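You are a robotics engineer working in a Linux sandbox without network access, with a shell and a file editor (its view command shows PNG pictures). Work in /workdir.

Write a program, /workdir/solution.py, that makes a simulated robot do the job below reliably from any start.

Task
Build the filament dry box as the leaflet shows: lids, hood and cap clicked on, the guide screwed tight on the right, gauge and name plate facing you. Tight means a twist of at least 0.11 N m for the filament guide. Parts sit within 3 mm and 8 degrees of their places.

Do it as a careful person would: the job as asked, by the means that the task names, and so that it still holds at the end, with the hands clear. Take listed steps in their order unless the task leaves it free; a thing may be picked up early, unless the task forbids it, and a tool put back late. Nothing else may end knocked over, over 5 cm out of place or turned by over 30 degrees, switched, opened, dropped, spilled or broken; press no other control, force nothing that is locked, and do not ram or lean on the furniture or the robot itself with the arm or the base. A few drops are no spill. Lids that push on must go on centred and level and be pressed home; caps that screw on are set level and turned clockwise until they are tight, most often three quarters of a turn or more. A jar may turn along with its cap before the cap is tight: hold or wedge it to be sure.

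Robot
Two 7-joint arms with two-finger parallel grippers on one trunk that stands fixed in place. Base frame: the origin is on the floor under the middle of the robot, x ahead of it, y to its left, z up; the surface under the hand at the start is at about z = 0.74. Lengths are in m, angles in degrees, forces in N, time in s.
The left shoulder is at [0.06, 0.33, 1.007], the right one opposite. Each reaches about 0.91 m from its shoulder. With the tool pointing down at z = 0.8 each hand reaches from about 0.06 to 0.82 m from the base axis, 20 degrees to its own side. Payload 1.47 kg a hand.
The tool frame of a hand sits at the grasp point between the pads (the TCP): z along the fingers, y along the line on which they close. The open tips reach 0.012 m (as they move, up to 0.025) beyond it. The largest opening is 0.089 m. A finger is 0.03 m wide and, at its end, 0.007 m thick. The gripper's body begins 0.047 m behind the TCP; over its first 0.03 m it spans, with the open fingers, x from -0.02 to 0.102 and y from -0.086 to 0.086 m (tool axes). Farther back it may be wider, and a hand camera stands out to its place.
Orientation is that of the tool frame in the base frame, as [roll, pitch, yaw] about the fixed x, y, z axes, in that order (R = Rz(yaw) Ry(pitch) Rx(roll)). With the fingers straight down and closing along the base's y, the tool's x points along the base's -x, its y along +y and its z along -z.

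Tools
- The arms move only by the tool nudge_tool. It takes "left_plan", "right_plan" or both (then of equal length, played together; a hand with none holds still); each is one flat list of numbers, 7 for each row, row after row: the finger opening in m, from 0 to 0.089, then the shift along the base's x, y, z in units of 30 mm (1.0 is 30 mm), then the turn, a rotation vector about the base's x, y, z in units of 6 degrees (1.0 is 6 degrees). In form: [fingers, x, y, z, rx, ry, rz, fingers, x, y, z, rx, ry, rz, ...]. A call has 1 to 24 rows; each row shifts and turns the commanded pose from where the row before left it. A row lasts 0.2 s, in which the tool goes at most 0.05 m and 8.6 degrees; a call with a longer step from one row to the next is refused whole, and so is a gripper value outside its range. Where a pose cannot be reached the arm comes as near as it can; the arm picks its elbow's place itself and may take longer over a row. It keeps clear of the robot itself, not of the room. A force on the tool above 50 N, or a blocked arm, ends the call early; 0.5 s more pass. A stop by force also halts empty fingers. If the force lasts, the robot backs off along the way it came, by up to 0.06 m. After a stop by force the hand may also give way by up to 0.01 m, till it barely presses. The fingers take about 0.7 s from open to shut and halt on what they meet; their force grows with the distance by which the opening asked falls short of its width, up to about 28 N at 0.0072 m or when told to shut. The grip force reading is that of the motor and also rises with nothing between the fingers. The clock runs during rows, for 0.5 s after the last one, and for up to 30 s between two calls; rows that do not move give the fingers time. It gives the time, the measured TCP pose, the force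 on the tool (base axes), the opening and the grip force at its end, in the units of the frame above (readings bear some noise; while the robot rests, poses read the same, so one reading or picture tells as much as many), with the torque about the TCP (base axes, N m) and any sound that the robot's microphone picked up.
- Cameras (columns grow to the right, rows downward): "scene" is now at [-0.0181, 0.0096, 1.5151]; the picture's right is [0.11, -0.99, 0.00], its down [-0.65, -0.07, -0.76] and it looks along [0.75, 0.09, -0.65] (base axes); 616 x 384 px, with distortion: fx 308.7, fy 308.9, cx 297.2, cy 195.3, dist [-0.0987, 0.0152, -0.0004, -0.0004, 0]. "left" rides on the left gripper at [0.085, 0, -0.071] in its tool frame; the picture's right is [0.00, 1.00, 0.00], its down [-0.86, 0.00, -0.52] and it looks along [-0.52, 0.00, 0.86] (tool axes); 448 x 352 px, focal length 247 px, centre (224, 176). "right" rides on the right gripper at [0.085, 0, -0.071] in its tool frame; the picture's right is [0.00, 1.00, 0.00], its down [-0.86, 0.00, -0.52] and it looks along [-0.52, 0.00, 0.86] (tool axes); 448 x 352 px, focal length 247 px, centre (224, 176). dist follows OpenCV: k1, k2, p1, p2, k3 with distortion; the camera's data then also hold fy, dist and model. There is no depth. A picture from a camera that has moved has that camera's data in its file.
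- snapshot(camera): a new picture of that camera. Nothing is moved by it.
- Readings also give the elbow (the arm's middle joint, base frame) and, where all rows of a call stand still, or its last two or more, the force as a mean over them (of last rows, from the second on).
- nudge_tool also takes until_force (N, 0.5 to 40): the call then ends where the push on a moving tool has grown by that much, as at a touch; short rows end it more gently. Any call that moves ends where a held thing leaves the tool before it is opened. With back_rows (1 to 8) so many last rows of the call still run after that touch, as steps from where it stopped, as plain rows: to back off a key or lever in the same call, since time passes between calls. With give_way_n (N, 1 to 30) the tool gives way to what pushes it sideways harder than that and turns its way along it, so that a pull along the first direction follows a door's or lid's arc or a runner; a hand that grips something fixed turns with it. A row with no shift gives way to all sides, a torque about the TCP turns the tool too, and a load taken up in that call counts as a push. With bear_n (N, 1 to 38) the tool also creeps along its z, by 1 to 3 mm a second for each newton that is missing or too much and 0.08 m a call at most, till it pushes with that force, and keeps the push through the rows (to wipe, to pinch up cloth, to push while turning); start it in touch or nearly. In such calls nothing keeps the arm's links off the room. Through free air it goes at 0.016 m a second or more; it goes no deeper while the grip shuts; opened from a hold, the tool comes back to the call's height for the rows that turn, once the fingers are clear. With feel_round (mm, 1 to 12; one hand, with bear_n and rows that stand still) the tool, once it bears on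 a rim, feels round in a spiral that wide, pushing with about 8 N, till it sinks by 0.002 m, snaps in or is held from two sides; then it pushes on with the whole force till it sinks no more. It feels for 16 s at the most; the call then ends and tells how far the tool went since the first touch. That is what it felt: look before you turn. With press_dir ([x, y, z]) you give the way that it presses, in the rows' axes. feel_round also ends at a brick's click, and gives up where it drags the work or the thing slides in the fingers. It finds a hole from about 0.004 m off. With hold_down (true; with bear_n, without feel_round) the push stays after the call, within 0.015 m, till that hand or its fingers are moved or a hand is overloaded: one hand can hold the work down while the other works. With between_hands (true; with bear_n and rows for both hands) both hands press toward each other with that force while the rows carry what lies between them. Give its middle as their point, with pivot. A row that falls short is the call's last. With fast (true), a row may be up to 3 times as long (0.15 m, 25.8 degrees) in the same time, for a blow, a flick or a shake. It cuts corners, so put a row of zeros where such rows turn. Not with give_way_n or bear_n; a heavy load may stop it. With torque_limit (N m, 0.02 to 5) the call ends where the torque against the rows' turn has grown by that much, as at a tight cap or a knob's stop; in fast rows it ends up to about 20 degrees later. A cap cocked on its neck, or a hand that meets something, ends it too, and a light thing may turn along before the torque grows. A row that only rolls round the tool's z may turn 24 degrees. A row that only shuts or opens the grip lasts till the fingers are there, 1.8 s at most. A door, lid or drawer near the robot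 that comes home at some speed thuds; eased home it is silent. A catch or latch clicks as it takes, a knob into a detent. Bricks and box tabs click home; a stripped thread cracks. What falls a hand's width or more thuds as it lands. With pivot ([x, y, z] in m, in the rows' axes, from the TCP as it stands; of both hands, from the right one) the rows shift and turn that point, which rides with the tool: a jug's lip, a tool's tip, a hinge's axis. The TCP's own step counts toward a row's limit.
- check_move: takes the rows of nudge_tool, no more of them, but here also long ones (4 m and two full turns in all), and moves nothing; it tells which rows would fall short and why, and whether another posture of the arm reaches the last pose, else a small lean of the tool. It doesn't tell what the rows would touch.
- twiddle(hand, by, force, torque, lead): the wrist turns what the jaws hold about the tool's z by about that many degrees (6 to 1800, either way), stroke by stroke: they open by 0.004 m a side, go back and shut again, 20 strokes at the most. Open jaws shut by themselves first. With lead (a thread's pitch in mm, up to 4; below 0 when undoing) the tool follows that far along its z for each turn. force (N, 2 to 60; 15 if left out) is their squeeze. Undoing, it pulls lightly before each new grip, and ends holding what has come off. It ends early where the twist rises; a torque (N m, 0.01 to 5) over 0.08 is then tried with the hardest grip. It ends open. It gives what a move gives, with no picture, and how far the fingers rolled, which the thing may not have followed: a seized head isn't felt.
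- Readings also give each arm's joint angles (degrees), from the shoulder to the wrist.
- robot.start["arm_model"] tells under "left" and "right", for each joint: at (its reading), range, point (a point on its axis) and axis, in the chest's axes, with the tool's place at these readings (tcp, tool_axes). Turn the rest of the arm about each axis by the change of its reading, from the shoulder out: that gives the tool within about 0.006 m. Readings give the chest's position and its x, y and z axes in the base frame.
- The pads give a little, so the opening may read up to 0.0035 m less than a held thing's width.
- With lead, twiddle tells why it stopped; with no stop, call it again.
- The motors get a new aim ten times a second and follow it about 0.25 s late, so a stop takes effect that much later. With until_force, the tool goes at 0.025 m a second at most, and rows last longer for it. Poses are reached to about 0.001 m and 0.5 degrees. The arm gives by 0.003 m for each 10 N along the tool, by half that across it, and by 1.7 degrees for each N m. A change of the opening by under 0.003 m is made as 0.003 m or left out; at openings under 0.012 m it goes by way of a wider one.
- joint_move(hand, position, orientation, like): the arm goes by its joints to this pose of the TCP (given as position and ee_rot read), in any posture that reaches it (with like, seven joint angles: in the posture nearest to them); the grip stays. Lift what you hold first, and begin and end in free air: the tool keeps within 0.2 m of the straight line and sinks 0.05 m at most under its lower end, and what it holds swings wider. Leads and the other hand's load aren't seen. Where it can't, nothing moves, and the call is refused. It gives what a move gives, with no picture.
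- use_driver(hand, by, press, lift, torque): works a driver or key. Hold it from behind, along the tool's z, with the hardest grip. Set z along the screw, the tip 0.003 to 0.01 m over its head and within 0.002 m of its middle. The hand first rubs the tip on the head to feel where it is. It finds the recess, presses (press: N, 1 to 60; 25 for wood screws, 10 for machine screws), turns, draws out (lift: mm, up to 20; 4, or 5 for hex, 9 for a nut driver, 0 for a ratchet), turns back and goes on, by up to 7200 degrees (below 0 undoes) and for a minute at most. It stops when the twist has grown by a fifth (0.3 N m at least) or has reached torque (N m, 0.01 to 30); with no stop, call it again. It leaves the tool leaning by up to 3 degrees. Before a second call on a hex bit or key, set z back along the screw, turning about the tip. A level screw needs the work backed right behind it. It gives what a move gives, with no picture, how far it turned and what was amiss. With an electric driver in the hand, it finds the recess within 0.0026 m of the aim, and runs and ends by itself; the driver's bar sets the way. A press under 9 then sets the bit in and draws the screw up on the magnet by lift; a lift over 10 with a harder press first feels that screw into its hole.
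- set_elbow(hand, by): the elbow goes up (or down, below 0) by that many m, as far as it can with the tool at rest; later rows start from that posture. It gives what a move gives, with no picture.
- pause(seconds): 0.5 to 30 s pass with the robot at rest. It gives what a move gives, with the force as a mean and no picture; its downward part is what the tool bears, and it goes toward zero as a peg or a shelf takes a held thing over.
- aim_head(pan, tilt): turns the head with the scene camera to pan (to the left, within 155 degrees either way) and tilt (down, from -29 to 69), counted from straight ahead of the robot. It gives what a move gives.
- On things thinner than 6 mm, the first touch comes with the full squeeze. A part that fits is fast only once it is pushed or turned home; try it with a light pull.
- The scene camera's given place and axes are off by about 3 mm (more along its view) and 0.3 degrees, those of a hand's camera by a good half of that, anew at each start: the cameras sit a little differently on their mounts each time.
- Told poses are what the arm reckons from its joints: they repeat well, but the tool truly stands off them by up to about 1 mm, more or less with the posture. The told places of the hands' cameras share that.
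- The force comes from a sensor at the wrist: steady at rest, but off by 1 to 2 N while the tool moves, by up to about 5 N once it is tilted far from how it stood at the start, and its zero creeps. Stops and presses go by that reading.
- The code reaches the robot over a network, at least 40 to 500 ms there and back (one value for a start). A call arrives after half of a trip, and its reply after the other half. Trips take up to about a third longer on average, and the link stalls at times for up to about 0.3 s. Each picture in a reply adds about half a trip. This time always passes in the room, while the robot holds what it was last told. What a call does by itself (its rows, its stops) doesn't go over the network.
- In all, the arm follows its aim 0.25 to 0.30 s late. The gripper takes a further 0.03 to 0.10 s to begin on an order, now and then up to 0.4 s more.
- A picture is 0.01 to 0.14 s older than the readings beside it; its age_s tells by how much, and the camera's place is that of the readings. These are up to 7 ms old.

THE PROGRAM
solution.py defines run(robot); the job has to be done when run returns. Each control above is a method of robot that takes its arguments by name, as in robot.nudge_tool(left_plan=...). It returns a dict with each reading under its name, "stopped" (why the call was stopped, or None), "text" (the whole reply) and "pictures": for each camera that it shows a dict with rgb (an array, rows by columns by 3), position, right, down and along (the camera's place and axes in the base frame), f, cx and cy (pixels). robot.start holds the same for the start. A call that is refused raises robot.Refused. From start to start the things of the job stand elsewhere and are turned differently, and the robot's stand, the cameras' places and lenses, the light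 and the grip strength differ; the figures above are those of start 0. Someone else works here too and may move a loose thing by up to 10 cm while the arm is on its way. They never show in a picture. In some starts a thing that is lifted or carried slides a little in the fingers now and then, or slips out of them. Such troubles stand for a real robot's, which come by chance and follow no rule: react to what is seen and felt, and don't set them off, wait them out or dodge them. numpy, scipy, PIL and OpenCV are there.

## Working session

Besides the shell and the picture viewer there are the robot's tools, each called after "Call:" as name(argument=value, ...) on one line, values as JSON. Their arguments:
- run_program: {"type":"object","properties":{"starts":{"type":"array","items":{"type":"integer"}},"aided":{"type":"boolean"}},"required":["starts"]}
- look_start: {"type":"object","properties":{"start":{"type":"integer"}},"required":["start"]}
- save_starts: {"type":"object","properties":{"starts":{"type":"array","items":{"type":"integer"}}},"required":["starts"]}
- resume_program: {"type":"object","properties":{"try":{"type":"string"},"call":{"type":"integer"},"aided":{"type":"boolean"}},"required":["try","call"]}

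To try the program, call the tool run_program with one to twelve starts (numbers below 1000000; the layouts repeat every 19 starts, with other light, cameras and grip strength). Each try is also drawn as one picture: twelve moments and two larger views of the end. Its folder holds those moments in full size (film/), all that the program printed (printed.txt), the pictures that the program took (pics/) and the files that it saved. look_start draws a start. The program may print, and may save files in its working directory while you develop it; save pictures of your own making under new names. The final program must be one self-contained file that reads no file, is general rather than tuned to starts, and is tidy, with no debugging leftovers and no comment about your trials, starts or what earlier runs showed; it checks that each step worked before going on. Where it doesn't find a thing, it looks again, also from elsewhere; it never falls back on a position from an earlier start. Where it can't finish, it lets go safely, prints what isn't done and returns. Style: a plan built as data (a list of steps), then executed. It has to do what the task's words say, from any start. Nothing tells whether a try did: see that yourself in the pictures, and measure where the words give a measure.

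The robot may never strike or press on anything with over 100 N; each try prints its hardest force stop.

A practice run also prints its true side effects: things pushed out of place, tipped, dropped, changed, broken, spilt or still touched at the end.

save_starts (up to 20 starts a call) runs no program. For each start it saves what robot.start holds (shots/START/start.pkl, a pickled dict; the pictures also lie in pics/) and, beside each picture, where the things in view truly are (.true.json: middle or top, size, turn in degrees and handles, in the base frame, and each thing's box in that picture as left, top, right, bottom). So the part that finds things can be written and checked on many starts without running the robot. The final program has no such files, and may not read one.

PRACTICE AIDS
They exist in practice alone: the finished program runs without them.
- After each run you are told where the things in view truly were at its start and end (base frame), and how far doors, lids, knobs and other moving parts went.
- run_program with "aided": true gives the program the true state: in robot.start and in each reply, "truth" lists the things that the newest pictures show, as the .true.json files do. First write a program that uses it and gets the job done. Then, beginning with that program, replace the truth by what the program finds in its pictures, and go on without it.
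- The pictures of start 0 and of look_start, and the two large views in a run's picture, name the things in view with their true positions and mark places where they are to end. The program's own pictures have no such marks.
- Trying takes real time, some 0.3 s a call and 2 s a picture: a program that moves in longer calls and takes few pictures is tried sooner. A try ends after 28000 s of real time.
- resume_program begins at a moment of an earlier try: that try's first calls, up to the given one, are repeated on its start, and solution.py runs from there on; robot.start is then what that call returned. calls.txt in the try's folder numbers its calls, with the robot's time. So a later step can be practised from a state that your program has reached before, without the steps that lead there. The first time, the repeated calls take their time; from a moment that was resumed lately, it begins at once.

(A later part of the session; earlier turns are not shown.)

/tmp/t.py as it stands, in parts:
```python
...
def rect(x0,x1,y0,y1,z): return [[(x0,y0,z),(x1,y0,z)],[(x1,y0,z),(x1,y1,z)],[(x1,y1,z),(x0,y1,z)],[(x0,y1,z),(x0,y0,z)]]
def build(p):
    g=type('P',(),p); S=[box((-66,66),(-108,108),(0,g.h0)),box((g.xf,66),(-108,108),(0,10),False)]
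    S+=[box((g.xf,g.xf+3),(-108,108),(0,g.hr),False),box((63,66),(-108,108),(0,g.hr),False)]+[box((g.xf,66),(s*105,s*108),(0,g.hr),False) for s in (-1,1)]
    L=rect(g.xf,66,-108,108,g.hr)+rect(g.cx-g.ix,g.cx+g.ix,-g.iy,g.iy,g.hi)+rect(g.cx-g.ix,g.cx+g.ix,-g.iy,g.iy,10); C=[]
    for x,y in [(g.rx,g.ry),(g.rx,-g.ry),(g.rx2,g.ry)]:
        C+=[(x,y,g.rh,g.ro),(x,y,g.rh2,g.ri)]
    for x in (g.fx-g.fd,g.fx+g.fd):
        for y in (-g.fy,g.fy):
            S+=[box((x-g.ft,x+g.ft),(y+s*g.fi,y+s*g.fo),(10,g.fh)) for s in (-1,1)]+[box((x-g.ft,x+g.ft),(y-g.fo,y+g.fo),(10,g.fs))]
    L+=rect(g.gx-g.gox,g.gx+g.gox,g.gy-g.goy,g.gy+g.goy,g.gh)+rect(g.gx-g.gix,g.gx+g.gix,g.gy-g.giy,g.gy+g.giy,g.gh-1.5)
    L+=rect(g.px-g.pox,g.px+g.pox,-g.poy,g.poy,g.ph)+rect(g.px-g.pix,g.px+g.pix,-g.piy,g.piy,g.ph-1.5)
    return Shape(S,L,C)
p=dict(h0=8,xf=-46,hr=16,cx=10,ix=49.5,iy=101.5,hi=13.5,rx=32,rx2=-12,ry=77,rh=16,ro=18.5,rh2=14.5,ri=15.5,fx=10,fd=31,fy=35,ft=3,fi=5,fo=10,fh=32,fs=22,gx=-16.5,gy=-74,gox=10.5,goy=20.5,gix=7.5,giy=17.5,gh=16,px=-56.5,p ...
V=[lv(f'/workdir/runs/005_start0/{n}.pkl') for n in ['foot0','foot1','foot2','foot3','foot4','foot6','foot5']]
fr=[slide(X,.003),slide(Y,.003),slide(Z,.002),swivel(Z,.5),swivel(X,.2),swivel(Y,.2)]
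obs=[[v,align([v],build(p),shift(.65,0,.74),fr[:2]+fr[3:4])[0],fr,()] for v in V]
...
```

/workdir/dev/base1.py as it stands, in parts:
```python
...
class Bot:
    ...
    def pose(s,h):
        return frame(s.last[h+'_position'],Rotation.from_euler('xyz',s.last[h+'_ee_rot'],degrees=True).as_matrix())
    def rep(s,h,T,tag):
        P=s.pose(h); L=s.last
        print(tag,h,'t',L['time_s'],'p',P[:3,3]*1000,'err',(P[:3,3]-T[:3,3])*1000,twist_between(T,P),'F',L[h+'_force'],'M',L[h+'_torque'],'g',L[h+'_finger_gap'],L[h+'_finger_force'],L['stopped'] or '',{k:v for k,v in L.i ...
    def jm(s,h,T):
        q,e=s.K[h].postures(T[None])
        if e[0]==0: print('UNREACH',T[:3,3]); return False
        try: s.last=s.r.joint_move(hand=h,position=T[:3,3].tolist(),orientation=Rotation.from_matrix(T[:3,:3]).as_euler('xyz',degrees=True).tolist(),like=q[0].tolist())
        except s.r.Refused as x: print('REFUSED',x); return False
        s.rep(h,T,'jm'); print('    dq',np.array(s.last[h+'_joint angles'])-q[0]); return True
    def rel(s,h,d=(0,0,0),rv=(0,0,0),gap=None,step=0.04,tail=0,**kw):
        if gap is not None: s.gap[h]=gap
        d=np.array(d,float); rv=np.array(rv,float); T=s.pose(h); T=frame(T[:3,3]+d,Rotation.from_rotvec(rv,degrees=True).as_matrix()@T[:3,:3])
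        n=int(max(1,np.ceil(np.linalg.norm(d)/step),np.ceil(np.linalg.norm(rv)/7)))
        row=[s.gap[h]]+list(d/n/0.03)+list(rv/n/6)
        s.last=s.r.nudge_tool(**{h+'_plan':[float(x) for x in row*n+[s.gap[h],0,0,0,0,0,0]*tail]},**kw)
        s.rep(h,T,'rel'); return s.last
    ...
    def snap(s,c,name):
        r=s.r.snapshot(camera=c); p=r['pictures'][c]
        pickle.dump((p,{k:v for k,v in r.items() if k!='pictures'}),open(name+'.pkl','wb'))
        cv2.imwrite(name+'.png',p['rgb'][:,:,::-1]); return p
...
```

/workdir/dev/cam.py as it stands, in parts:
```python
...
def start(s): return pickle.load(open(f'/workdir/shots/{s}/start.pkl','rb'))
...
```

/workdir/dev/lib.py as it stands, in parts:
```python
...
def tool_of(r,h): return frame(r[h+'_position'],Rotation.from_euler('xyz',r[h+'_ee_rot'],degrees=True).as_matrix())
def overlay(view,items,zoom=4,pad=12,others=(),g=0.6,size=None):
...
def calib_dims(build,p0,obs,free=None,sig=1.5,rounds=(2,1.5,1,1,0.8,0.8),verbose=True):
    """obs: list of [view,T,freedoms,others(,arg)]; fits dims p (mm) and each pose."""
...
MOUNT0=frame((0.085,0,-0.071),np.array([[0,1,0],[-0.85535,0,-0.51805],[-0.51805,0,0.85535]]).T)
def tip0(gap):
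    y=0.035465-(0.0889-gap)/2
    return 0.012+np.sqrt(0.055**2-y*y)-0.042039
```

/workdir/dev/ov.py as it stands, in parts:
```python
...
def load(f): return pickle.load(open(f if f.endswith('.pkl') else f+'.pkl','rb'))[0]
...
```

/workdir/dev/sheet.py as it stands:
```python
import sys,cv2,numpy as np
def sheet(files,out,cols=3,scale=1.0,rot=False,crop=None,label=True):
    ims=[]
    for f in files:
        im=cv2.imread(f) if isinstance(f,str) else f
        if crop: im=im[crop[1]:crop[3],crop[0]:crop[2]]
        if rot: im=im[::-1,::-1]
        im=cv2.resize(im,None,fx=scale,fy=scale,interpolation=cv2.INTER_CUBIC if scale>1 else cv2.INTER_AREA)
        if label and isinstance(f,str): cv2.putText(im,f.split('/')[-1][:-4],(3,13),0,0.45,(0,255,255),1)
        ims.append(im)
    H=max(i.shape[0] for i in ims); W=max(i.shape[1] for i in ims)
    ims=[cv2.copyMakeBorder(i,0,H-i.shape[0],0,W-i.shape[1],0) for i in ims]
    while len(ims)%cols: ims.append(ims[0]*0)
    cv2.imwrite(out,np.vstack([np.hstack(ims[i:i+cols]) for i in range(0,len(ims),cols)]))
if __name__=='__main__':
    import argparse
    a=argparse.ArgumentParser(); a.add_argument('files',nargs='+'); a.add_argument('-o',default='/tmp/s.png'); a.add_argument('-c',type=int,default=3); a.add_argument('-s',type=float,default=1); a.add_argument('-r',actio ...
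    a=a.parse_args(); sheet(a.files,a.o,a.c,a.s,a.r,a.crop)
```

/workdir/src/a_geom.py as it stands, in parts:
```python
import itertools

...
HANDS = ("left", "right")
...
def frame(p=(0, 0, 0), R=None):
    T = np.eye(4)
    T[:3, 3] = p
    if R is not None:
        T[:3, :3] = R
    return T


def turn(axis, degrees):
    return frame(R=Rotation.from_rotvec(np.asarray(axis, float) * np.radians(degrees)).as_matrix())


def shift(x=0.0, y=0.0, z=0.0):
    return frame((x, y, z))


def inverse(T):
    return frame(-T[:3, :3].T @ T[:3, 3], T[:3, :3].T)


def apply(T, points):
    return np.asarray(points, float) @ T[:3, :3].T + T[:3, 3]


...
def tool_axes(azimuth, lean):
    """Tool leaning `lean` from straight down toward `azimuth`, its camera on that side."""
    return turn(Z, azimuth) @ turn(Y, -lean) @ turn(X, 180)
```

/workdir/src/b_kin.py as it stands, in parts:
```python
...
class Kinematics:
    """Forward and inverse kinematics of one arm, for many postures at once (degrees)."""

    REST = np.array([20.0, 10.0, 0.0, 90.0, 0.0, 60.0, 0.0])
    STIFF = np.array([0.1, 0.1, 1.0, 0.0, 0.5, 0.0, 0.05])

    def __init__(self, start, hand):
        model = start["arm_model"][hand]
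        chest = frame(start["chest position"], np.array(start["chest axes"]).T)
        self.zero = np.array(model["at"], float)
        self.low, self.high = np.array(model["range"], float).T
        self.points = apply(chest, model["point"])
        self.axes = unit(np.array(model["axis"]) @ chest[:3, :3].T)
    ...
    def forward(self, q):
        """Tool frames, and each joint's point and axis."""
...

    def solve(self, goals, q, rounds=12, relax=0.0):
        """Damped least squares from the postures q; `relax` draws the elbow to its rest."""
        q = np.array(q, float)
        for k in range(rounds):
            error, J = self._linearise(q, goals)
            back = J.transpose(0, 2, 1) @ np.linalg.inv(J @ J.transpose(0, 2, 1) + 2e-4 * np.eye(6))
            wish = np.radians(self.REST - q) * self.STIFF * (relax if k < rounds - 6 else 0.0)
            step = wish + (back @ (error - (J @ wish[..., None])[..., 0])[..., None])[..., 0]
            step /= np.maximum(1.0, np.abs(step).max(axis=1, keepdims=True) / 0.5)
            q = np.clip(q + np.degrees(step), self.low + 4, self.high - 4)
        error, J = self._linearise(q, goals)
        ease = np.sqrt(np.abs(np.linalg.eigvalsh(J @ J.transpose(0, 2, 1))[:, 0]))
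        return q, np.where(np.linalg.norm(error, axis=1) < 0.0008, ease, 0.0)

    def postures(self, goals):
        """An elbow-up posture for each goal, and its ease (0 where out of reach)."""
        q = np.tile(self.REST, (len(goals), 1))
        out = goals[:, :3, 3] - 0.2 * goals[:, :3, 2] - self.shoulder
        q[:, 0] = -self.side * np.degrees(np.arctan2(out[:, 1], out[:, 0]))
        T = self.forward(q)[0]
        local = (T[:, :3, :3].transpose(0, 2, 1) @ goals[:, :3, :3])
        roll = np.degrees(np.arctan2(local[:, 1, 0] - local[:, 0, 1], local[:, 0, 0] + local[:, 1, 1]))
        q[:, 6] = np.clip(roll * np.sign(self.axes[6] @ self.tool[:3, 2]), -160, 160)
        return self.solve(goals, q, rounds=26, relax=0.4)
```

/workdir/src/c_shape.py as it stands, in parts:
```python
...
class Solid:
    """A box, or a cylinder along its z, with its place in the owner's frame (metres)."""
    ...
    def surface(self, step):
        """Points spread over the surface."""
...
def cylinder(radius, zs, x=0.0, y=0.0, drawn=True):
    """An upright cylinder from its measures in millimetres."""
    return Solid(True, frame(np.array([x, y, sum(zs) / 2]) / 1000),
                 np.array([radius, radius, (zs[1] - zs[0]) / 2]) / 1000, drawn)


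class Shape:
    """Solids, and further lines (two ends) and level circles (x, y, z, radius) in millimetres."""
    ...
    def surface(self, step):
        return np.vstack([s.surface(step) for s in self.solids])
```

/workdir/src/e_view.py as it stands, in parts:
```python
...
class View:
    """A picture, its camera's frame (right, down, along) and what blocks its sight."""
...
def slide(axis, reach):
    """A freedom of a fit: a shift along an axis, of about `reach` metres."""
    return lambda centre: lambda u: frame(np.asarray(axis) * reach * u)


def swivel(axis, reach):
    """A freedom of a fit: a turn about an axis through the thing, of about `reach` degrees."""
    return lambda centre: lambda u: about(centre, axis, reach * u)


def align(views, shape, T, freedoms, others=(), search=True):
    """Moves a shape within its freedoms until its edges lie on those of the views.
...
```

View /tmp/s.png

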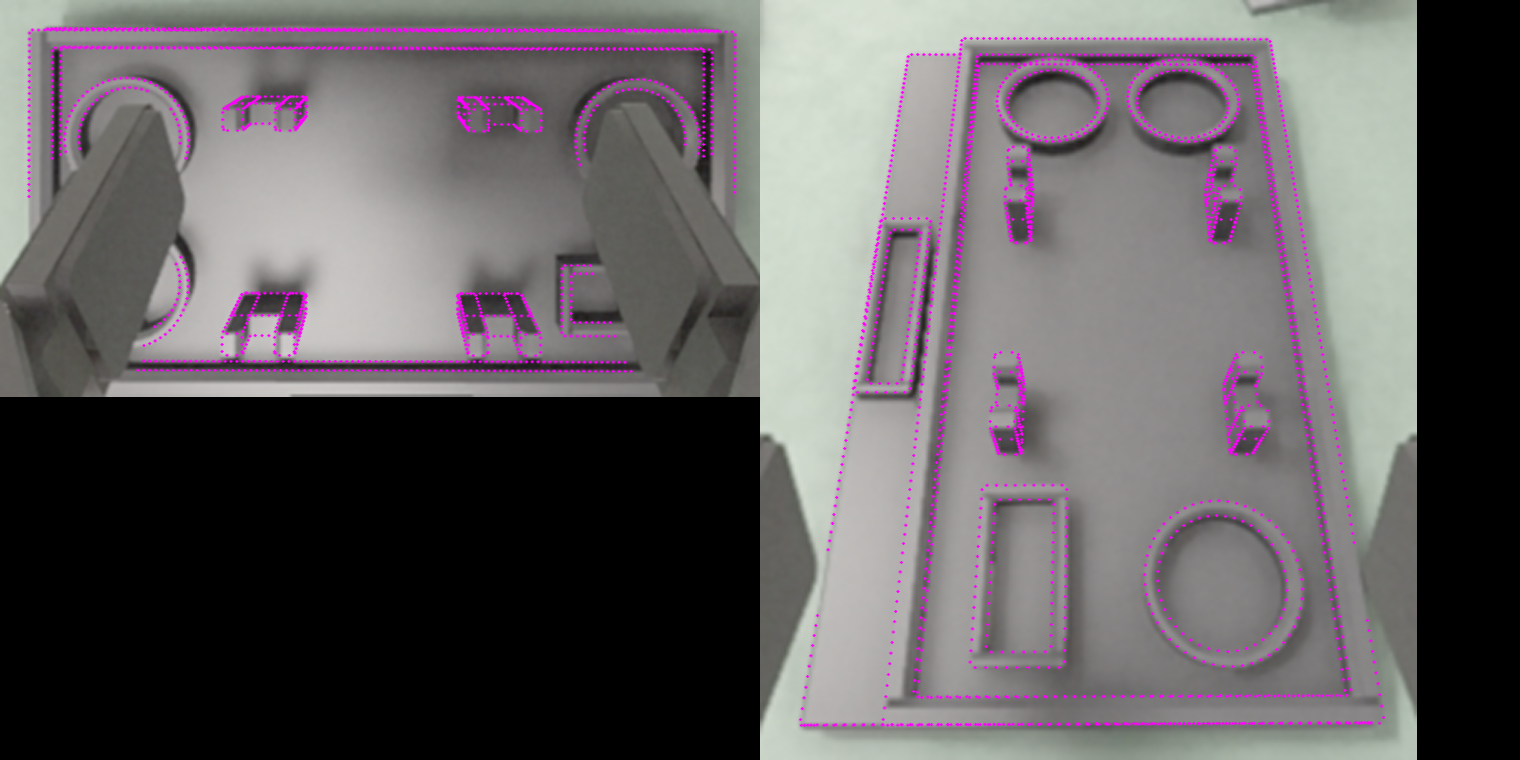

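```bash
cd /workdir && python3 - <<'EOF'
s=open('/tmp/t.py').read()
s=s.replace("(-66,66),(-108,108),(0,g.h0)","(-g.ox,g.ox),(-g.oy,g.oy),(0,g.h0)").replace("(-108,108)","(-g.oy,g.oy)").replace("rect(g.xf,66,-108,108,g.hr)","rect(g.xf,g.ox2,-g.oy2,g.oy2,g.hr)").replace("(63,66)","(62,g.ox2)").replace("(g.xf,66)","(g.xf,g.ox)").replace("s*105,s*108","s*104,s*g.oy2")
s=s.replace("p=dict(h0=8,","p=dict(ox=65,oy=106.5,ox2=65,oy2=106.5,h0=9,").replace("slide(Z,.002)","slide(Z,.0001)").replace("fy=35","fy=34").replace("gy=-74,","gy=-75,").replace("px=-56.5","px=-55.5").replace("xf=-46","xf=-45").replace("rh=16,","rh=18,").replace("rh2=14.5","rh2=16.5").replace("gh=16","gh=18").replace("ph=14","ph=17").replace("hr=16","hr=17").replace("hi=13.5","hi=15")
s=s.replace("sheet(","0 and sheet(")
open('/tmp/t.py','w').write(s)
EOF
python3 /tmp/t.py; cp /tmp/t.py dev/fitfoot.py
```

```text
{'ox': 64.84, 'oy': 107.44, 'ox2': 64.87, 'oy2': 106.32, 'h0': 9.16, 'xf': -44.41, 'hr': 16.76, 'cx': 10.26, 'ix': 49.15, 'iy': 100.83, 'hi': 14.35, 'rx': 32.16, 'rx2': -11.57, 'ry': 76.52, 'rh': 17.66, 'ro': 18.56, 'rh2': 15.68, 'ri': 15.42, 'fx': 10.3, 'fd': 30.75, 'fy': 33.73, 'ft': 2.94, 'fi': 4.46, 'fo': 9.91, 'fh': 31.47, 'fs': 22.5, 'gx': -15.62, 'gy': -74.5, 'gox': 10.55, 'goy': 20.55, 'gix': 7.37, 'giy': 17.36, 'gh': 17.76, 'px': -55.21, 'pox': 7.63, 'poy': 28.47, 'pix': 4.73, 'piy': 25.31, 'ph': 16.32} rms 0.23
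[-0.63  0.21 -0.08] [-0.28  0.07 -0.11]
[-0.3  -0.14 -0.22] [-0.07  0.16 -0.04]
[-0.75  0.62  0.08] [-0.41  0.17 -0.07]
[-0.86  0.33 -0.12] [-0.36  0.02 -0.11]
[-0.3   0.13 -0.02] [-0.29  0.14 -0.12]
[-0.42  0.94  0.05] [-0.18  0.   -0.16]
[0.29 0.44 0.29] [-0.17 -0.14 -0.22]
```

```bash
cd /workdir && cat > /tmp/t.py <<'EOF'
exec(open('/workdir/dev/lib.py').read())
d=start(0)
def fb(gap):
    g=gap*500;t=tip0(gap)*1000-1.4; L=[]
    for s in (-1,1): L+=[[(14.8,s*(g+2),t-.25),(14.8,s*(g+7.5),t-.25)],[(12,s*g,t),(-12,s*g,t)],[(-14.6,s*g,t-2),(-14.6,s*g,t-26)],[(14.8,s*(g+7.5),t),(14.8,s*(g+7.5),t-13)]]
    return Shape([box((-1,1),(-1,1),(t-1,t),False)],L,clear=True)
told={};M={}
for h in HANDS:
    told[h]=inverse(tool_of(d,h))@View(d['pictures'][h]).T
    T,q,_=align([View(d['pictures'][h],MOUNT0)],fb(.0887),frame(),[slide(a,.005) for a in MOUNT0[:3,:3].T]); M[h]=inverse(T)@MOUNT0; print(h,T[:3,3]*1000,q)
def fingers(gap):
    g=gap*500;t=tip0(gap)*1000
    return Shape([b for s in (-1,1) for b in (box((-15,15),(s*g,s*(g+7.5)),(t-40,t)),box((-12,12),(s*g,s*(g+13)),(t-60,t-14)),box((-20,20),(s*g,s*(g+30)),(t-75,t-38)))])
def lv(f,h):
    pic,r=pickle.load(open(f'/workdir/runs/{f}.pkl','rb')); tool=View(pic).T@inverse(told[h]); return View(pic,tool@M[h],[(fingers(.0888),tool)])
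def drum(r,xs,drawn=True):
    c=cylinder(r,xs,drawn=drawn); return Solid(True,turn(Y,90)@c.T,c.half,drawn)
fr=[slide(X,.003),slide(Y,.003),slide(Z,.0002)]; fr2=fr+[swivel(Z,2)]
ims=[]
def go(name,build,p,items,fr,free=None,show=(0,1)):
    obs=[[v,align([v],build(p),T,fr[:2]+fr[3:])[0],fr,()] for v,T in items]
    print(name,end=' ')
    for it in range(2): p,tot=calib_dims(build,p,obs,sig=2.0,verbose=it==1,free=free,rounds=(3,2,1.5,1,0.8))
    print('   ',*[(o[1][:3,3]-T[:3,3])*1000 for o,(v,T) in zip(obs,items)])
    ims.extend(overlay(obs[i][0],[(build(p),obs[i][1])],size=300) for i in show)
A='004_start0/';B='005_start0/'
T=shift(.621,.355,.74)
go('pot',lambda p:Shape([cylinder(p['r'],(p['z0'],p['h'])),cylinder(p['n'],(p['h'],p['t']))],circles=[(0,0,40,p['g'])]),dict(r=15,z0=1,h=32,n=12.5,t=39,g=10),[(lv(A+'pot1','left'),T),(lv(B+'pot0','left'),T),(lv(B+'pot1','left'),T)],fr)
go('lid',lambda p:Shape([cylinder(p['r'],(p['z0'],p['h']))],circles=[(0,0,11,p[k]) for k in ()]),dict(r=15.5,z0=0,h=10),[(lv(A+'lid1','left'),shift(.484,.386,.74))],fr,show=(0,))
T=shift(.478,.131,.7625)@turn(Z,-5); T2=shift(.473,.061,.7625)@turn(Z,-5)
go('roller',lambda p:Shape([drum(p['b'],(-p['i'],p['i'])),drum(p['a'],(-p['e'],p['e']))]+[drum(p['f'],s) for s in ((-p['o'],-p['i']),(p['i'],p['o']))]),dict(b=10,i=24,o=27,f=14,a=4,e=34),[(lv(A+'rol2','left'),T),(lv(B+'rol0','right'),T),(lv(B+'rol0','right'),T2),(lv(B+'rol1','left'),T),(lv(A+'rol1','left'),T)],fr2)
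T=shift(.47,-.269,.74)
go('guide',lambda p:Shape([cylinder(p['r'],(p['k'],p['h'])),cylinder(p['r0'],(0,p['k'])),cylinder(p['n'],(p['h'],p['t']))]),dict(r=13,r0=11,k=8,h=19,n=5,t=28),[(lv(A+'plate2','right'),T),(lv(B+'guide0','right'),T),(lv(B+'guide1','right'),T),(lv(A+'guide2','right'),T)],fr)
T=shift(.521,-.264,.74)
go('cap',lambda p:Shape([cylinder(p['r'],(0,p['h']))]),dict(r=9,h=15),[(lv(B+'guide0','right'),T),(lv(A+'plate2','right'),T),(lv(B+'guide1','right'),T),(lv(A+'guide2','right'),T)],fr,show=(0,))
T=shift(.73,.197,.806)@turn(Z,16)
go('spool',lambda p:Shape([drum(p['b'],(-p['i'],p['i']))]+[drum(p['f'],s) for s in ((-p['o'],-p['i']),(p['i'],p['o']))]),dict(b=54,i=19,o=22,f=60),[(lv(B+'spool0','left'),T),(lv(B+'foot5','right'),T),(lv(B+'pot0','left'),T),(lv('003_start0/f0','right'),T)],fr2,show=(0,3))
def hood(p):
    g=type('P',(),p); S=[box((-g.x,g.x),(-g.y,g.y),(g.z1,g.z2)),box((-g.hx,g.hx),(-g.hy,g.hy),(g.z2,g.hz)),cylinder(g.nr,(g.z2,g.nz),0,g.ny),cylinder(g.cr,(g.z2,g.cz),0,g.ny)]
    S+=[box((a*g.x,a*(g.x-g.w)),(b*g.y,b*(g.y-g.w)),(g.b,g.z1)) for a in(-1,1) for b in (-1,1)]
    S+=[box((a*g.x,a*(g.x-g.w)),(-g.y,g.y),(g.z0,g.b)) for a in(-1,1)]+[box((-g.x,g.x),(b*g.y,b*(g.y-g.w)),(g.z0,g.b)) for b in (-1,1)]
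    return Shape(S)
T=shift(.72,-.271,.789)@turn(Z,43+90)@turn(Y,-90)@shift(z=-.086)
print(T)
go('hood',hood,dict(x=49,y=101,z0=0,z1=147,z2=150,hx=8,hy=28,hz=172,nr=5,nz=162,ny=-70,cr=9,cz=152,w=3,b=8),[(lv(B+'hood1','right'),T),(lv(B+'hood0','right'),T),(lv(A+'hood1','right'),shift(.002)@T),(lv(A+'hood2','right'),shift(.002)@T),(lv(B+'guide0','right'),T)],fr2,show=(0,3))
sheet(ims,'/tmp/s.png',4)
EOF
python3 /tmp/t.py; cp /tmp/t.py dev/fitparts.py
```

```text
left [-0.15 -1.05 -0.56] 0.9202459567674884
right [-0.88 -0.27  0.56] 0.8155012447745181
pot {'r': 15.05, 'z0': 1.47, 'h': 33.45, 'n': 12.0, 't': 38.96, 'g': 9.32} rms 0.21
    [ 0.37 -0.78 -0.19] [ 1.32 -0.41  0.02] [ 1.37 -0.23  0.03]
lid {'r': 15.69, 'z0': 0.19, 'h': 10.08} rms 0.19
    [ 0.09 -0.52  0.  ]
roller {'b': 10.14, 'i': 24.16, 'o': 26.32, 'f': 13.96, 'a': 4.05, 'e': 32.76} rms 0.27
    [-0.1   0.09 -0.12] [-0.06  0.46  0.03] [-0.44  0.78 -0.01] [ 2.   -0.46  0.02] [ 0.43 -0.33  0.07]
guide {'r': 13.03, 'r0': 11.78, 'k': 10.77, 'h': 21.0, 'n': 4.91, 't': 28.69} rms 0.27
    [ 0.11 -3.07  0.02] [ 0.14  0.69 -0.01] [-0.42  0.77 -0.  ] [ 0.65 -0.06  0.  ]
cap {'r': 8.87, 'h': 14.65} rms 0.19
    [ 0.03  0.23 -0.01] [ 0.99 -4.68  0.01] [-0.61  0.21  0.  ] [ 0.79 -0.88  0.01]
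spool {'b': 52.22, 'i': 19.02, 'o': 21.98, 'f': 59.79} rms 0.25
    [ 1.04 -1.21 -0.06] [-2.42 -1.57 -0.05] [ 2.83 -2.18  0.2 ] [ 1.09 -0.02  0.  ]
[[-0.   -0.73  0.68  0.66]
 [ 0.   -0.68 -0.73 -0.21]
 [ 1.    0.    0.    0.79]
 [ 0.    0.    0.    1.  ]]
hood {'x': 49.14, 'y': 100.82, 'z0': 0.55, 'z1': 147.19, 'z2': 148.52, 'hx': 5.74, 'hy': 29.8, 'hz': 171.91, 'nr': 4.25, 'nz': 159.41, 'ny': -72.0, 'cr': 8.27, 'cz': 151.4, 'w': 3.24, 'b': 9.25} rms 0.28
    [-0.5  -0.44 -0.34] [-0.88 -0.09 -0.37] [ 0.23 -0.14  0.49] [-0.18  0.75  0.35] [-0.09  0.79 -0.17]
```

View /tmp/s.png

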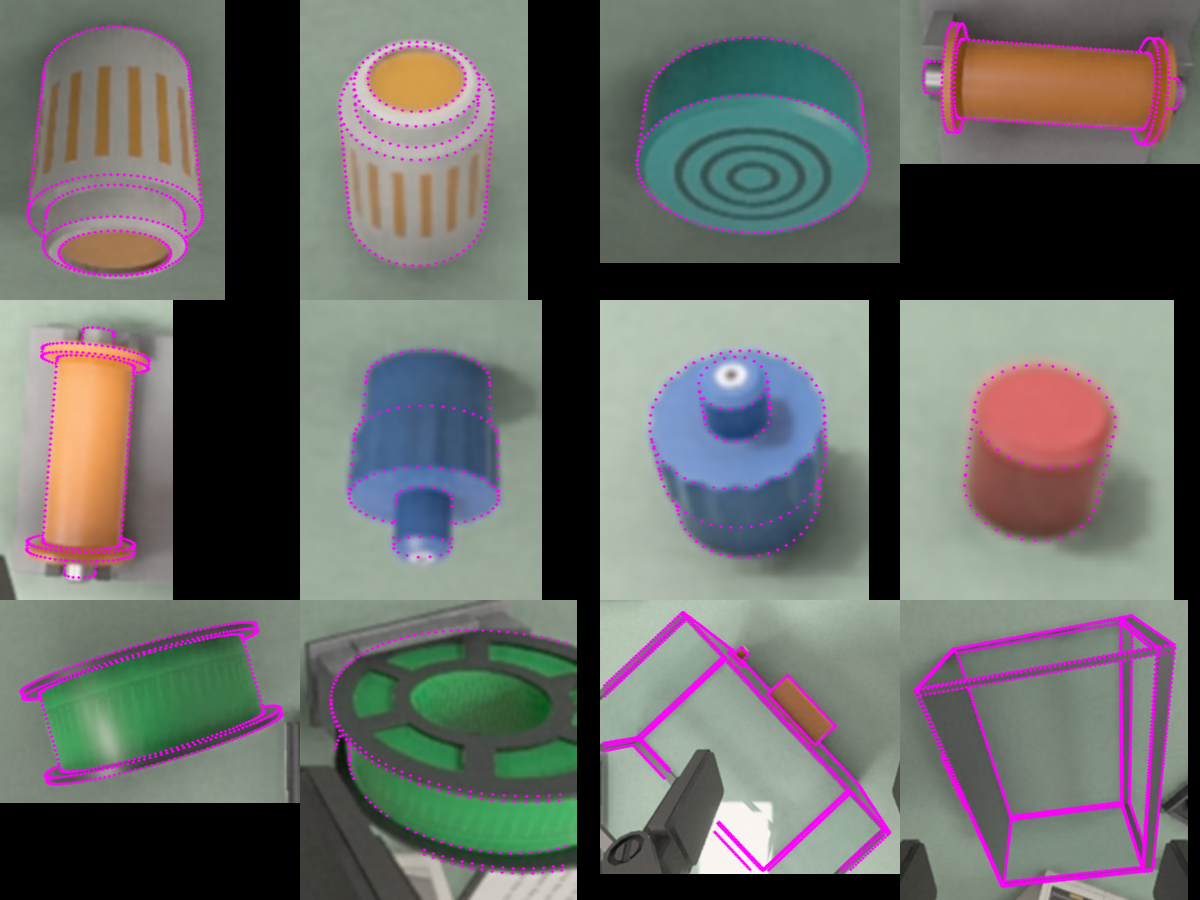

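```bash
cd /workdir && cat > src/d_models.py <<'EOF'

# ---------------------------------------------------------------- the hand

TABLE = 0.74
OPEN = 0.089
MOUNT = frame((0.085, 0, -0.071), np.array([[0, 1, 0], [-0.85535, 0, -0.51805], [-0.51805, 0, 0.85535]]).T)


def finger_tip(gap):
    """How far the finger tips reach beyond the TCP; they swing on links."""
    return float(np.sqrt(0.055 ** 2 - (gap / 2 - 0.009) ** 2) - 0.030)


def hand_parts(gap):
    """The solids of a hand at this opening, each with the room it is to keep and its grain."""
    g, t = gap * 500, finger_tip(gap) * 1000
    parts = [(cylinder(57, (-160, -76)), 0.006, 0.016), (box((50, 103), (-22, 22), (-100, -47)), 0.006, 0.014)]
    for s in (-1, 1):
        parts += [(box((-15, 15), (s * g, s * (g + 7.5)), (t - 14, t)), 0.001, 0.005),
                  (box((-15, 15), (s * g, s * (g + 12)), (t - 37, t - 14)), 0.001, 0.008),
                  (box((-20, 20), (s * g, s * (g + 22)), (t - 51, t - 37)), 0.002, 0.014),
                  (box((-20, 20), (s * g, s * (g + 39)), (-76, t - 51)), 0.003, 0.014)]
    return parts


@functools.lru_cache(None)
def hand_points(gap):
    clouds = [(solid.surface(grain), room) for solid, room, grain in hand_parts(gap)]
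    return np.vstack([c for c, _ in clouds]), np.hstack([np.full(len(c), room) for c, room in clouds])


def finger_shape(gap):
    return Shape([solid for solid, _, _ in hand_parts(gap)[2:]])


def finger_outline(gap):
    """The edges of the finger tips as the hand's own camera sees them."""
    g, t = gap * 500, finger_tip(gap) * 1000 - 1.4
    lines = []
    for s in (-1, 1):
        inner, outer = s * g, s * (g + 7.5)
        lines += [[(14.8, s * (g + 2), t - 0.25), (14.8, outer, t - 0.25)], [(12, inner, t), (-12, inner, t)],
                  [(-14.6, inner, t - 2), (-14.6, inner, t - 26)], [(14.8, outer, t), (14.8, outer, t - 13)]]
    return Shape([box((-1, 1), (-1, 1), (t - 1, t), drawn=False)], lines, clear=True)

EOF
sed -i 's/^import itertools/import functools\nimport itertools/' src/a_geom.py
python3 - <<'EOF'
s=open('/workdir/src/b_kin.py').read()
i=s.index('    def postures(')
s=s[:i]+'''    def postures(self, goals, wrist=0.0):
        """An elbow-up posture for each goal with the forearm rolled near `wrist`, and its ease."""
        rest = self.REST + wrist * np.eye(7)[4]
        q = np.tile(rest, (len(goals), 1))
        out = goals[:, :3, 3] - 0.2 * goals[:, :3, 2] - self.shoulder
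        q[:, 0] = -self.side * np.degrees(np.arctan2(out[:, 1], out[:, 0]))
        local = self.forward(q)[0][:, :3, :3].transpose(0, 2, 1) @ goals[:, :3, :3]
        roll = np.degrees(np.arctan2(local[:, 1, 0] - local[:, 0, 1], local[:, 0, 0] + local[:, 1, 1]))
        q[:, 6] = np.clip(roll * np.sign(self.axes[6] @ self.tool[:3, 2]), -160, 160)
        return self.solve(goals, q, rounds=26, rest=rest)

    def balls(self, q):
        """Centres and radii of balls that cover the elbow, forearm and wrist."""
        T, points, axes = self.forward(q)
        elbow, wrist, flange = points[:, 3], points[:, 4], points[:, 6]
        back = axes[:, 4] * np.sign(((elbow - wrist) * axes[:, 4]).sum(axis=1, keepdims=True))
        centres = [elbow, wrist] + [wrist + back * d for d in (0.07, 0.14, 0.21, 0.28)]
        centres += [flange - T[:, :3, 2] * d for d in (0.04, 0.11)]
        return np.stack(centres, axis=1), np.array([0.08, 0.075, 0.07, 0.06, 0.06, 0.06, 0.055, 0.06])

'''
s=s.replace("def solve(self, goals, q, rounds=12, relax=0.0):","def solve(self, goals, q, rounds=12, rest=None):").replace("`relax` draws the elbow to its rest.","the free elbow is drawn toward `rest`.")
s=s.replace("wish = np.radians(self.REST - q) * self.STIFF * (relax if k < rounds - 6 else 0.0)","wish = np.radians(rest - q) * self.STIFF if rest is not None and k < rounds - 6 else 0 * q")
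s=s.replace("STIFF = np.array([0.1, 0.1, 1.0, 0.0, 0.5, 0.0, 0.05])","STIFF = np.array([0.04, 0.04, 0.4, 0.0, 0.2, 0.0, 0.02])")
open('/workdir/src/b_kin.py','w').write(s)
s=open('/workdir/dev/base1.py').read()
s=s.replace("def jm(s,h,T):\n        q,e=s.K[h].postures(T[None])","def jm(s,h,T,wrist=0):\n        q,e=s.K[h].postures(T[None],wrist)").replace("print('    dq',np.array(s.last[h+'_joint angles'])-q[0])","print('    q',q[0].round(),'dq',np.abs(np.array(s.last[h+'_joint angles'])-q[0]).max().round())")
s=s.replace("""{k:v for k,v in L.items() if k not in s.r.start and 'allow' not in k} or '')""","""{k:v for k,v in L.items() if k not in s.r.start and 'allow' not in k and 'mean' not in k and 'stop' not in k} or '','q',np.array(L[h+'_joint angles']).round().astype(int))""").replace("L['stopped'] or ''","(L['stopped'] or '')[:40]")
open('/workdir/dev/base1.py','w').write(s)
EOF
cat > /tmp/t.py <<'EOF'
exec(open('/workdir/dev/lib.py').read())
d=start(0); K=Kinematics(d,'left')
for name,T in [('roll90',shift(.73,.197,.846)@tool_axes(16,90)@turn(Z,90)),('roll-90',shift(.73,.197,.846)@tool_axes(16,90)@turn(Z,-90)),('place',shift(.66,0,.868)@tool_axes(0,90)@turn(Z,90)),('place-',shift(.66,0,.868)@tool_axes(0,90)@turn(Z,-90)),('far',shift(.81,-.1,.868)@tool_axes(0,90)@turn(Z,90)),('far-',shift(.81,-.1,.868)@tool_axes(0,90)@turn(Z,-90))]:
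    for w in (0,-90,90,-150,150):
        q,e=K.postures(T[None],w); c,r=K.balls(q); print(name,w,q[0].round(),e.round(3),'low',((c[0,:,2]-r).min()-.74).round(3))
EOF
python3 /tmp/t.py
```

```text
roll90 0 [  38.   44.  -17.  109. -133.   62.   78.] [0.13] low 0.046
roll90 -90 [  27.   43.   -5.  110. -136.   67.   74.] [0.14] low 0.046
roll90 90 [-40.  87.  68. 115. 171.  91.  21.] [0.] low 0.045
roll90 -150 [  20.   43.    3.  110. -139.   70.   71.] [0.15] low 0.046
roll90 150 [-39.  83.  66. 115. 171.  91.  24.] [0.] low 0.045
roll-90 0 [ -45.   91.   71.  118. -171.   87.  171.] [0.] low 0.042
roll-90 -90 [  30.   43.   -8.  110. -135.   66. -105.] [0.14] low 0.046
roll-90 90 [ -39.   84.   67.  115.  171.   91. -157.] [0.] low 0.045
roll-90 -150 [  23.   43.    0.  110. -138.   69. -108.] [0.14] low 0.046
roll-90 150 [ -38.   80.   65.  115.  171.   91. -153.] [0.] low 0.044
place 0 [  53.   41.  -14.  109. -131.   62.   74.] [0.13] low 0.068
place -90 [  44.   40.   -3.  110. -134.   67.   71.] [0.14] low 0.068
place 90 [-23.  88.  72. 115. 171.  92.  17.] [0.] low 0.067
place -150 [  36.   40.    5.  111. -137.   70.   68.] [0.14] low 0.068
place 150 [-22.  84.  70. 116. 171.  93.  21.] [0.] low 0.067
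place- 0 [ -24.   85.   72.  116. -171.   92.  171.] [0.] low 0.071
place- -90 [  46.   40.   -6.  110. -134.   66. -109.] [0.14] low 0.068
place- 90 [ -22.   85.   70.  115.  171.   93. -160.] [0.] low 0.067
place- -150 [  39.   40.    2.  110. -136.   69. -111.] [0.14] low 0.068
place- 150 [ -21.   80.   68.  116.  171.   93. -156.] [0.] low 0.066
far 0 [ 55.  85. -55.  45. -77.  26.  50.] [0.05] low 0.068
far -90 [  40.   75.   -9.   46. -118.   44.   48.] [0.06] low 0.068
far 90 [  9.  98.  81.  52. 171.  63.  14.] [0.] low 0.066
far -150 [  33.   74.    8.   48. -131.   50.   44.] [0.06] low 0.068
far 150 [  9.  97.  80.  52. 171.  63.  14.] [0.] low 0.065
far- 0 [  58.  114. -113.   50.   35.   14.  171.] [0.] low 0.054
far- -90 [  41.   75.  -10.   46. -117.   43. -132.] [0.06] low 0.068
far- 90 [   9.   98.   80.   52.  171.   63. -166.] [0.] low 0.066
far- -150 [  34.   74.    6.   48. -129.   49. -136.] [0.06] low 0.068
far- 150 [   9.   97.   79.   52.  171.   63. -166.] [0.] low 0.065
```

```bash
cd /workdir && cat src/a_geom.py src/b_kin.py dev/base1.py > solution.py && cat >> solution.py <<'EOF'
def run(robot):
    b=Bot(robot)
    b.jm('right',shift(0.55,-0.5,1.0)@tool_axes(0,0))
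    print('== spool hole')
    c=np.array([.73,.197,.806]); ax=turn(Z,16)[:3,0]
    A=tool_axes(16,90)@turn(Z,90)
    b.jm('left',frame(c-ax*0.08+(0,0,0.2))@A,-140)
    b.rel('left',gap=0.06,tail=2)
    b.go('left',frame(c-ax*0.08+(0,0,0.04))@A,step=0.015,tail=2)
    b.snap('left','sp0'); b.snap('scene','sp0s')
    b.rel('left',ax*0.07,step=0.004,until_force=2); b.rel('left',tail=2); b.snap('left','sp1')
    if (b.pose('left')[:3,3]-c)@ax>-0.02:
        b.rel('left',gap=0.0,tail=4); b.snap('left','sp2')
        b.rel('left',(0,0,0.05),step=0.01,tail=3); b.snap('left','sp3'); b.snap('scene','sp3s')
        b.rel('left',(0,0,-0.06),step=0.004,until_force=4); b.rel('left',gap=0.06,tail=3)
    b.rel('left',-ax*0.07,step=0.01); b.rel('left',(0,0,0.2))
    b.jm('left',shift(0.45,0.55,1.05)@tool_axes(10,10))
    print('== compliance')
    for lean in (0,30,45):
        b.jm('right',shift(0.62+lean*0.002,-0.52,0.92)@tool_axes(0,lean)); b.rel('right',gap=0.0)
        b.rel('right',(0,0,-0.135),tail=2); b.rel('right',(0,0,-0.03),step=0.003,until_force=3); b.rel('right',tail=2)
        for k in range(3): b.rel('right',(0,0,-0.003),tail=2)
        b.rel('right',(0,0,0.012),tail=1)
        b.rel('right',tail=12,bear_n=30,press_dir=[0,0,-1])
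        b.rel('right',(0,0,0.15))
    print('== body')
    for roll in (0,90,45):
        b.jm('right',shift(0.75,-0.52,0.95)@tool_axes(0,90)@turn(Z,roll),-140)
        b.rel('right',(0,0,-0.11),tail=2); b.rel('right',(0,0,-0.07),step=0.004,until_force=6); b.rel('right',(0,0,0.15))
    print('== hood')
    H=shift(.72,-.271,.789)@turn(Z,43+90)@turn(Y,-90)@shift(z=-.086)
    p=apply(H,(0.022,0,0.168))
    b.jm('right',frame(p+(0,0,0.15))@tool_axes(133,0)); b.rel('right',gap=0.089,tail=2)
    b.snap('right','h0')
    b.go('right',frame(p+(0,0,0.04))@tool_axes(133,0),tail=2)
    b.rel('right',(0,0,-0.046),step=0.004,until_force=4); b.rel('right',gap=0.0,tail=4); b.snap('right','h1')
    b.rel('right',(0,0,0.03),step=0.005,tail=4); b.snap('scene','h2s')
    b.rel('right',(-0.04,0,0.06),step=0.005,tail=4); b.snap('scene','h3s'); b.snap('right','h3')
    b.rel('right',(0,0,0.08),step=0.005,tail=8); b.snap('scene','h4s'); b.snap('right','h4')
EOF
```

```text
(no output)
```

Call:
run_program(starts=[0], aided=true)

```text
start 0: the program ran to its end; ended at 133 s after 75 calls; force stops 0; side effects: drybox hood is still touched; picture: runs/006_start0/film.png
truly, at the start (base frame, m): spool roller middle [0.478, 0.131, 0.763], turned -95.0 degrees; spool roller middle [0.473, 0.061, 0.763], turned -95.0 degrees; silica gel pot middle [0.621, 0.263, 0.76], turned 141.0 degrees; silica gel pot middle [0.621, 0.355, 0.76], turned 167.0 degrees; silica gel pot middle [0.776, -0.012, 0.76], turned 50.0 degrees; humidity gauge middle [0.479, -0.017, 0.756], turned 158.0 degrees; name plate middle [0.471, -0.158, 0.752], turned 4.0 degrees; sample spool middle [0.73, 0.197, 0.806], turned -74.0 degrees; gel pot lid middle [0.514, 0.253, 0.745], turned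 -49.0 degrees; gel pot lid middle [0.514, 0.312, 0.745], turned -88.0 degrees; gel pot lid middle [0.484, 0.386, 0.745], turned -168.0 degrees; clear hood middle [0.72, -0.271, 0.789], turned 43.0 degrees; filament guide middle [0.47, -0.269, 0.755], turned -162.0 degrees; dust cap middle [0.521, -0.264, 0.748], turned -90.0 degrees; roller holder middle [0.476, 0.097, 0.751], turned -95.0 degrees; dry box foot middle [0.65, 0.0, 0.756], turned -90.0 degrees
truly, at the end (base frame, m): spool roller middle [0.478, 0.131, 0.763], turned -95.0 degrees; spool roller middle [0.473, 0.061, 0.763], turned -95.0 degrees; silica gel pot middle [0.621, 0.263, 0.76], turned 141.0 degrees; silica gel pot middle [0.621, 0.355, 0.76], turned 167.0 degrees; silica gel pot middle [0.776, -0.012, 0.76], turned 50.0 degrees; humidity gauge middle [0.479, -0.017, 0.756], turned 158.0 degrees; name plate middle [0.471, -0.158, 0.752], turned 4.0 degrees; sample spool middle [0.732, 0.198, 0.806], turned -74.0 degrees; gel pot lid middle [0.514, 0.253, 0.745], turned -49.0 degrees; gel pot lid middle [0.514, 0.312, 0.745], turned -88.0 degrees; gel pot lid middle [0.484, 0.386, 0.745], turned -168.0 degrees; clear hood middle [0.679, -0.271, 0.959], turned 43.0 degrees; filament guide middle [0.47, -0.269, 0.755], turned -162.0 degrees; dust cap middle [0.521, -0.264, 0.748], turned -90.0 degrees; dry box foot middle [0.65, 0.0, 0.756], turned -90.0 degrees
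 -0.6] [0. 0. 0.] F [-1.1, 0.5, 0.2] M [-0.05, -0.1, -0.05] g 0.0 22.8   q [-47  28  34 113  20   0 -42]
UNREACH [ 0.75 -0.52  0.95]
rel right t 95.1 p [ 709.4 -519.8  806.9] err [-0.5  0.9 -0.5] [0. 0. 0.] F [-0.9, 0.6, -0.2] M [-0.05, -0.12, -0.06] g 0.0 22.9   q [-48  45  36 112  16 -14 -47]
rel right t 98.2 p [ 710.1 -520.8  768.1] err [ 0.7 -1.  31.2] [0. 0. 0.] F [-1.2, 0.5, 0.7] M [-0.07, -0.09, -0.07] g 0.0 22.8 stopped in row 13 (right hand): the forc  q [-47  51  35 110  14 -17 -48]
rel right t 99.8 p [ 709.6 -519.9  918. ] err [-0.5  0.9 -0.1] [-0.07  0.    0.03] F [-0.9, 0.7, -0.2] M [-0.07, -0.13, -0.07] g 0.0 22.5   q [-48  28  35 114  18   0 -40]
UNREACH [ 0.75 -0.52  0.95]
rel right t 102.1 p [ 709.7 -520.2  808. ] err [ 0.1 -0.3  0. ] [ 0.07 -0.   -0.03] F [-0.9, 0.4, -0.2] M [-0.04, -0.13, -0.05] g 0.0 22.8   q [-47  45  35 113  14 -14 -44]
rel right t 105.3 p [ 710.4 -520.1  767.8] err [ 0.7  0.1 29.8] [0. 0. 0.] F [-1.1, 0.4, 0.1] M [-0.04, -0.13, -0.04] g 0.0 22.5 stopped in row 13 (right hand): the forc  q [-47  51  34 110  11 -17 -45]
rel right t 106.7 p [ 709.2 -520.   916.3] err [-1.2  0.1 -1.5] [ 0.   0.1 -0.1] F [-0.6, 0.1, -0.3] M [-0.01, -0.07, -0.02] g 0.0 22.7   q [-48  29  35 114  16  -1 -38]
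== hood
UNREACH [ 0.78 -0.33  0.96]
rel right t 108.7 p [ 709.9 -520.3  918.2] err [ 0.7 -0.3  1.9] [-0.  -0.1  0.1] F [-1.1, 0.8, -0.2] M [-0.08, -0.14, -0.08] g 0.0887 0.1   q [-48  29  35 114  16   0 -38]
rel right t 113.8 p [ 776.2 -330.   849.8] err [ 0.28  0.97 -1.2 ] [-0.14  0.    0.2 ] F [0.1, -0.1, 0.0] M [0.02, 0.01, -0.01] g 0.0887 0.0   q [  -9   70   34   31  -32   84 -125]
rel right t 117.2 p [ 776.3 -330.1  804. ] err [ 0.1 -0.1  0.2] [0. 0. 0.] F [0.1, 0.0, 0.0] M [-0.01, 0.01, 0.0] g 0.0887 0.1   q [ -11   70   34   39  -33   77 -124]
rel right t 119.2 p [ 776.5 -330.4  804.1] err [ 0.2 -0.3  0.1] [-0.15 -0.14  0.  ] F [-1.1, -0.2, 0.7] M [0.0, -0.11, 0.05] g 0.06 28.1   q [ -11   70   34   39  -33   77 -124]
rel right t 122.7 p [ 776.  -329.4  833.6] err [-0.5  1.  -0.5] [ 0.    0.14 -0.  ] F [0.0, 0.3, -3.2] M [-0.2, -0.15, 0.01] g 0.06 27.6   q [ -10   69   34   35  -32   81 -125]
rel right t 127.2 p [ 734.6 -330.2  893.7] err [-1.4 -0.8  0.1] [0. 0. 0.] F [0.1, -0.2, -3.1] M [-0.13, -0.13, -0.01] g 0.06 28.1   q [ -20   52   37   60  -29   76 -120]
rel right t 132.8 p [ 734.7 -330.5  974.3] err [ 0.1 -0.3  0.6] [0. 0. 0.] F [0.0, -0.1, -3.2] M [-0.16, -0.15, 0.0] g 0.06 27.3   q [ -15   52   36   45  -28   90 -123]
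```

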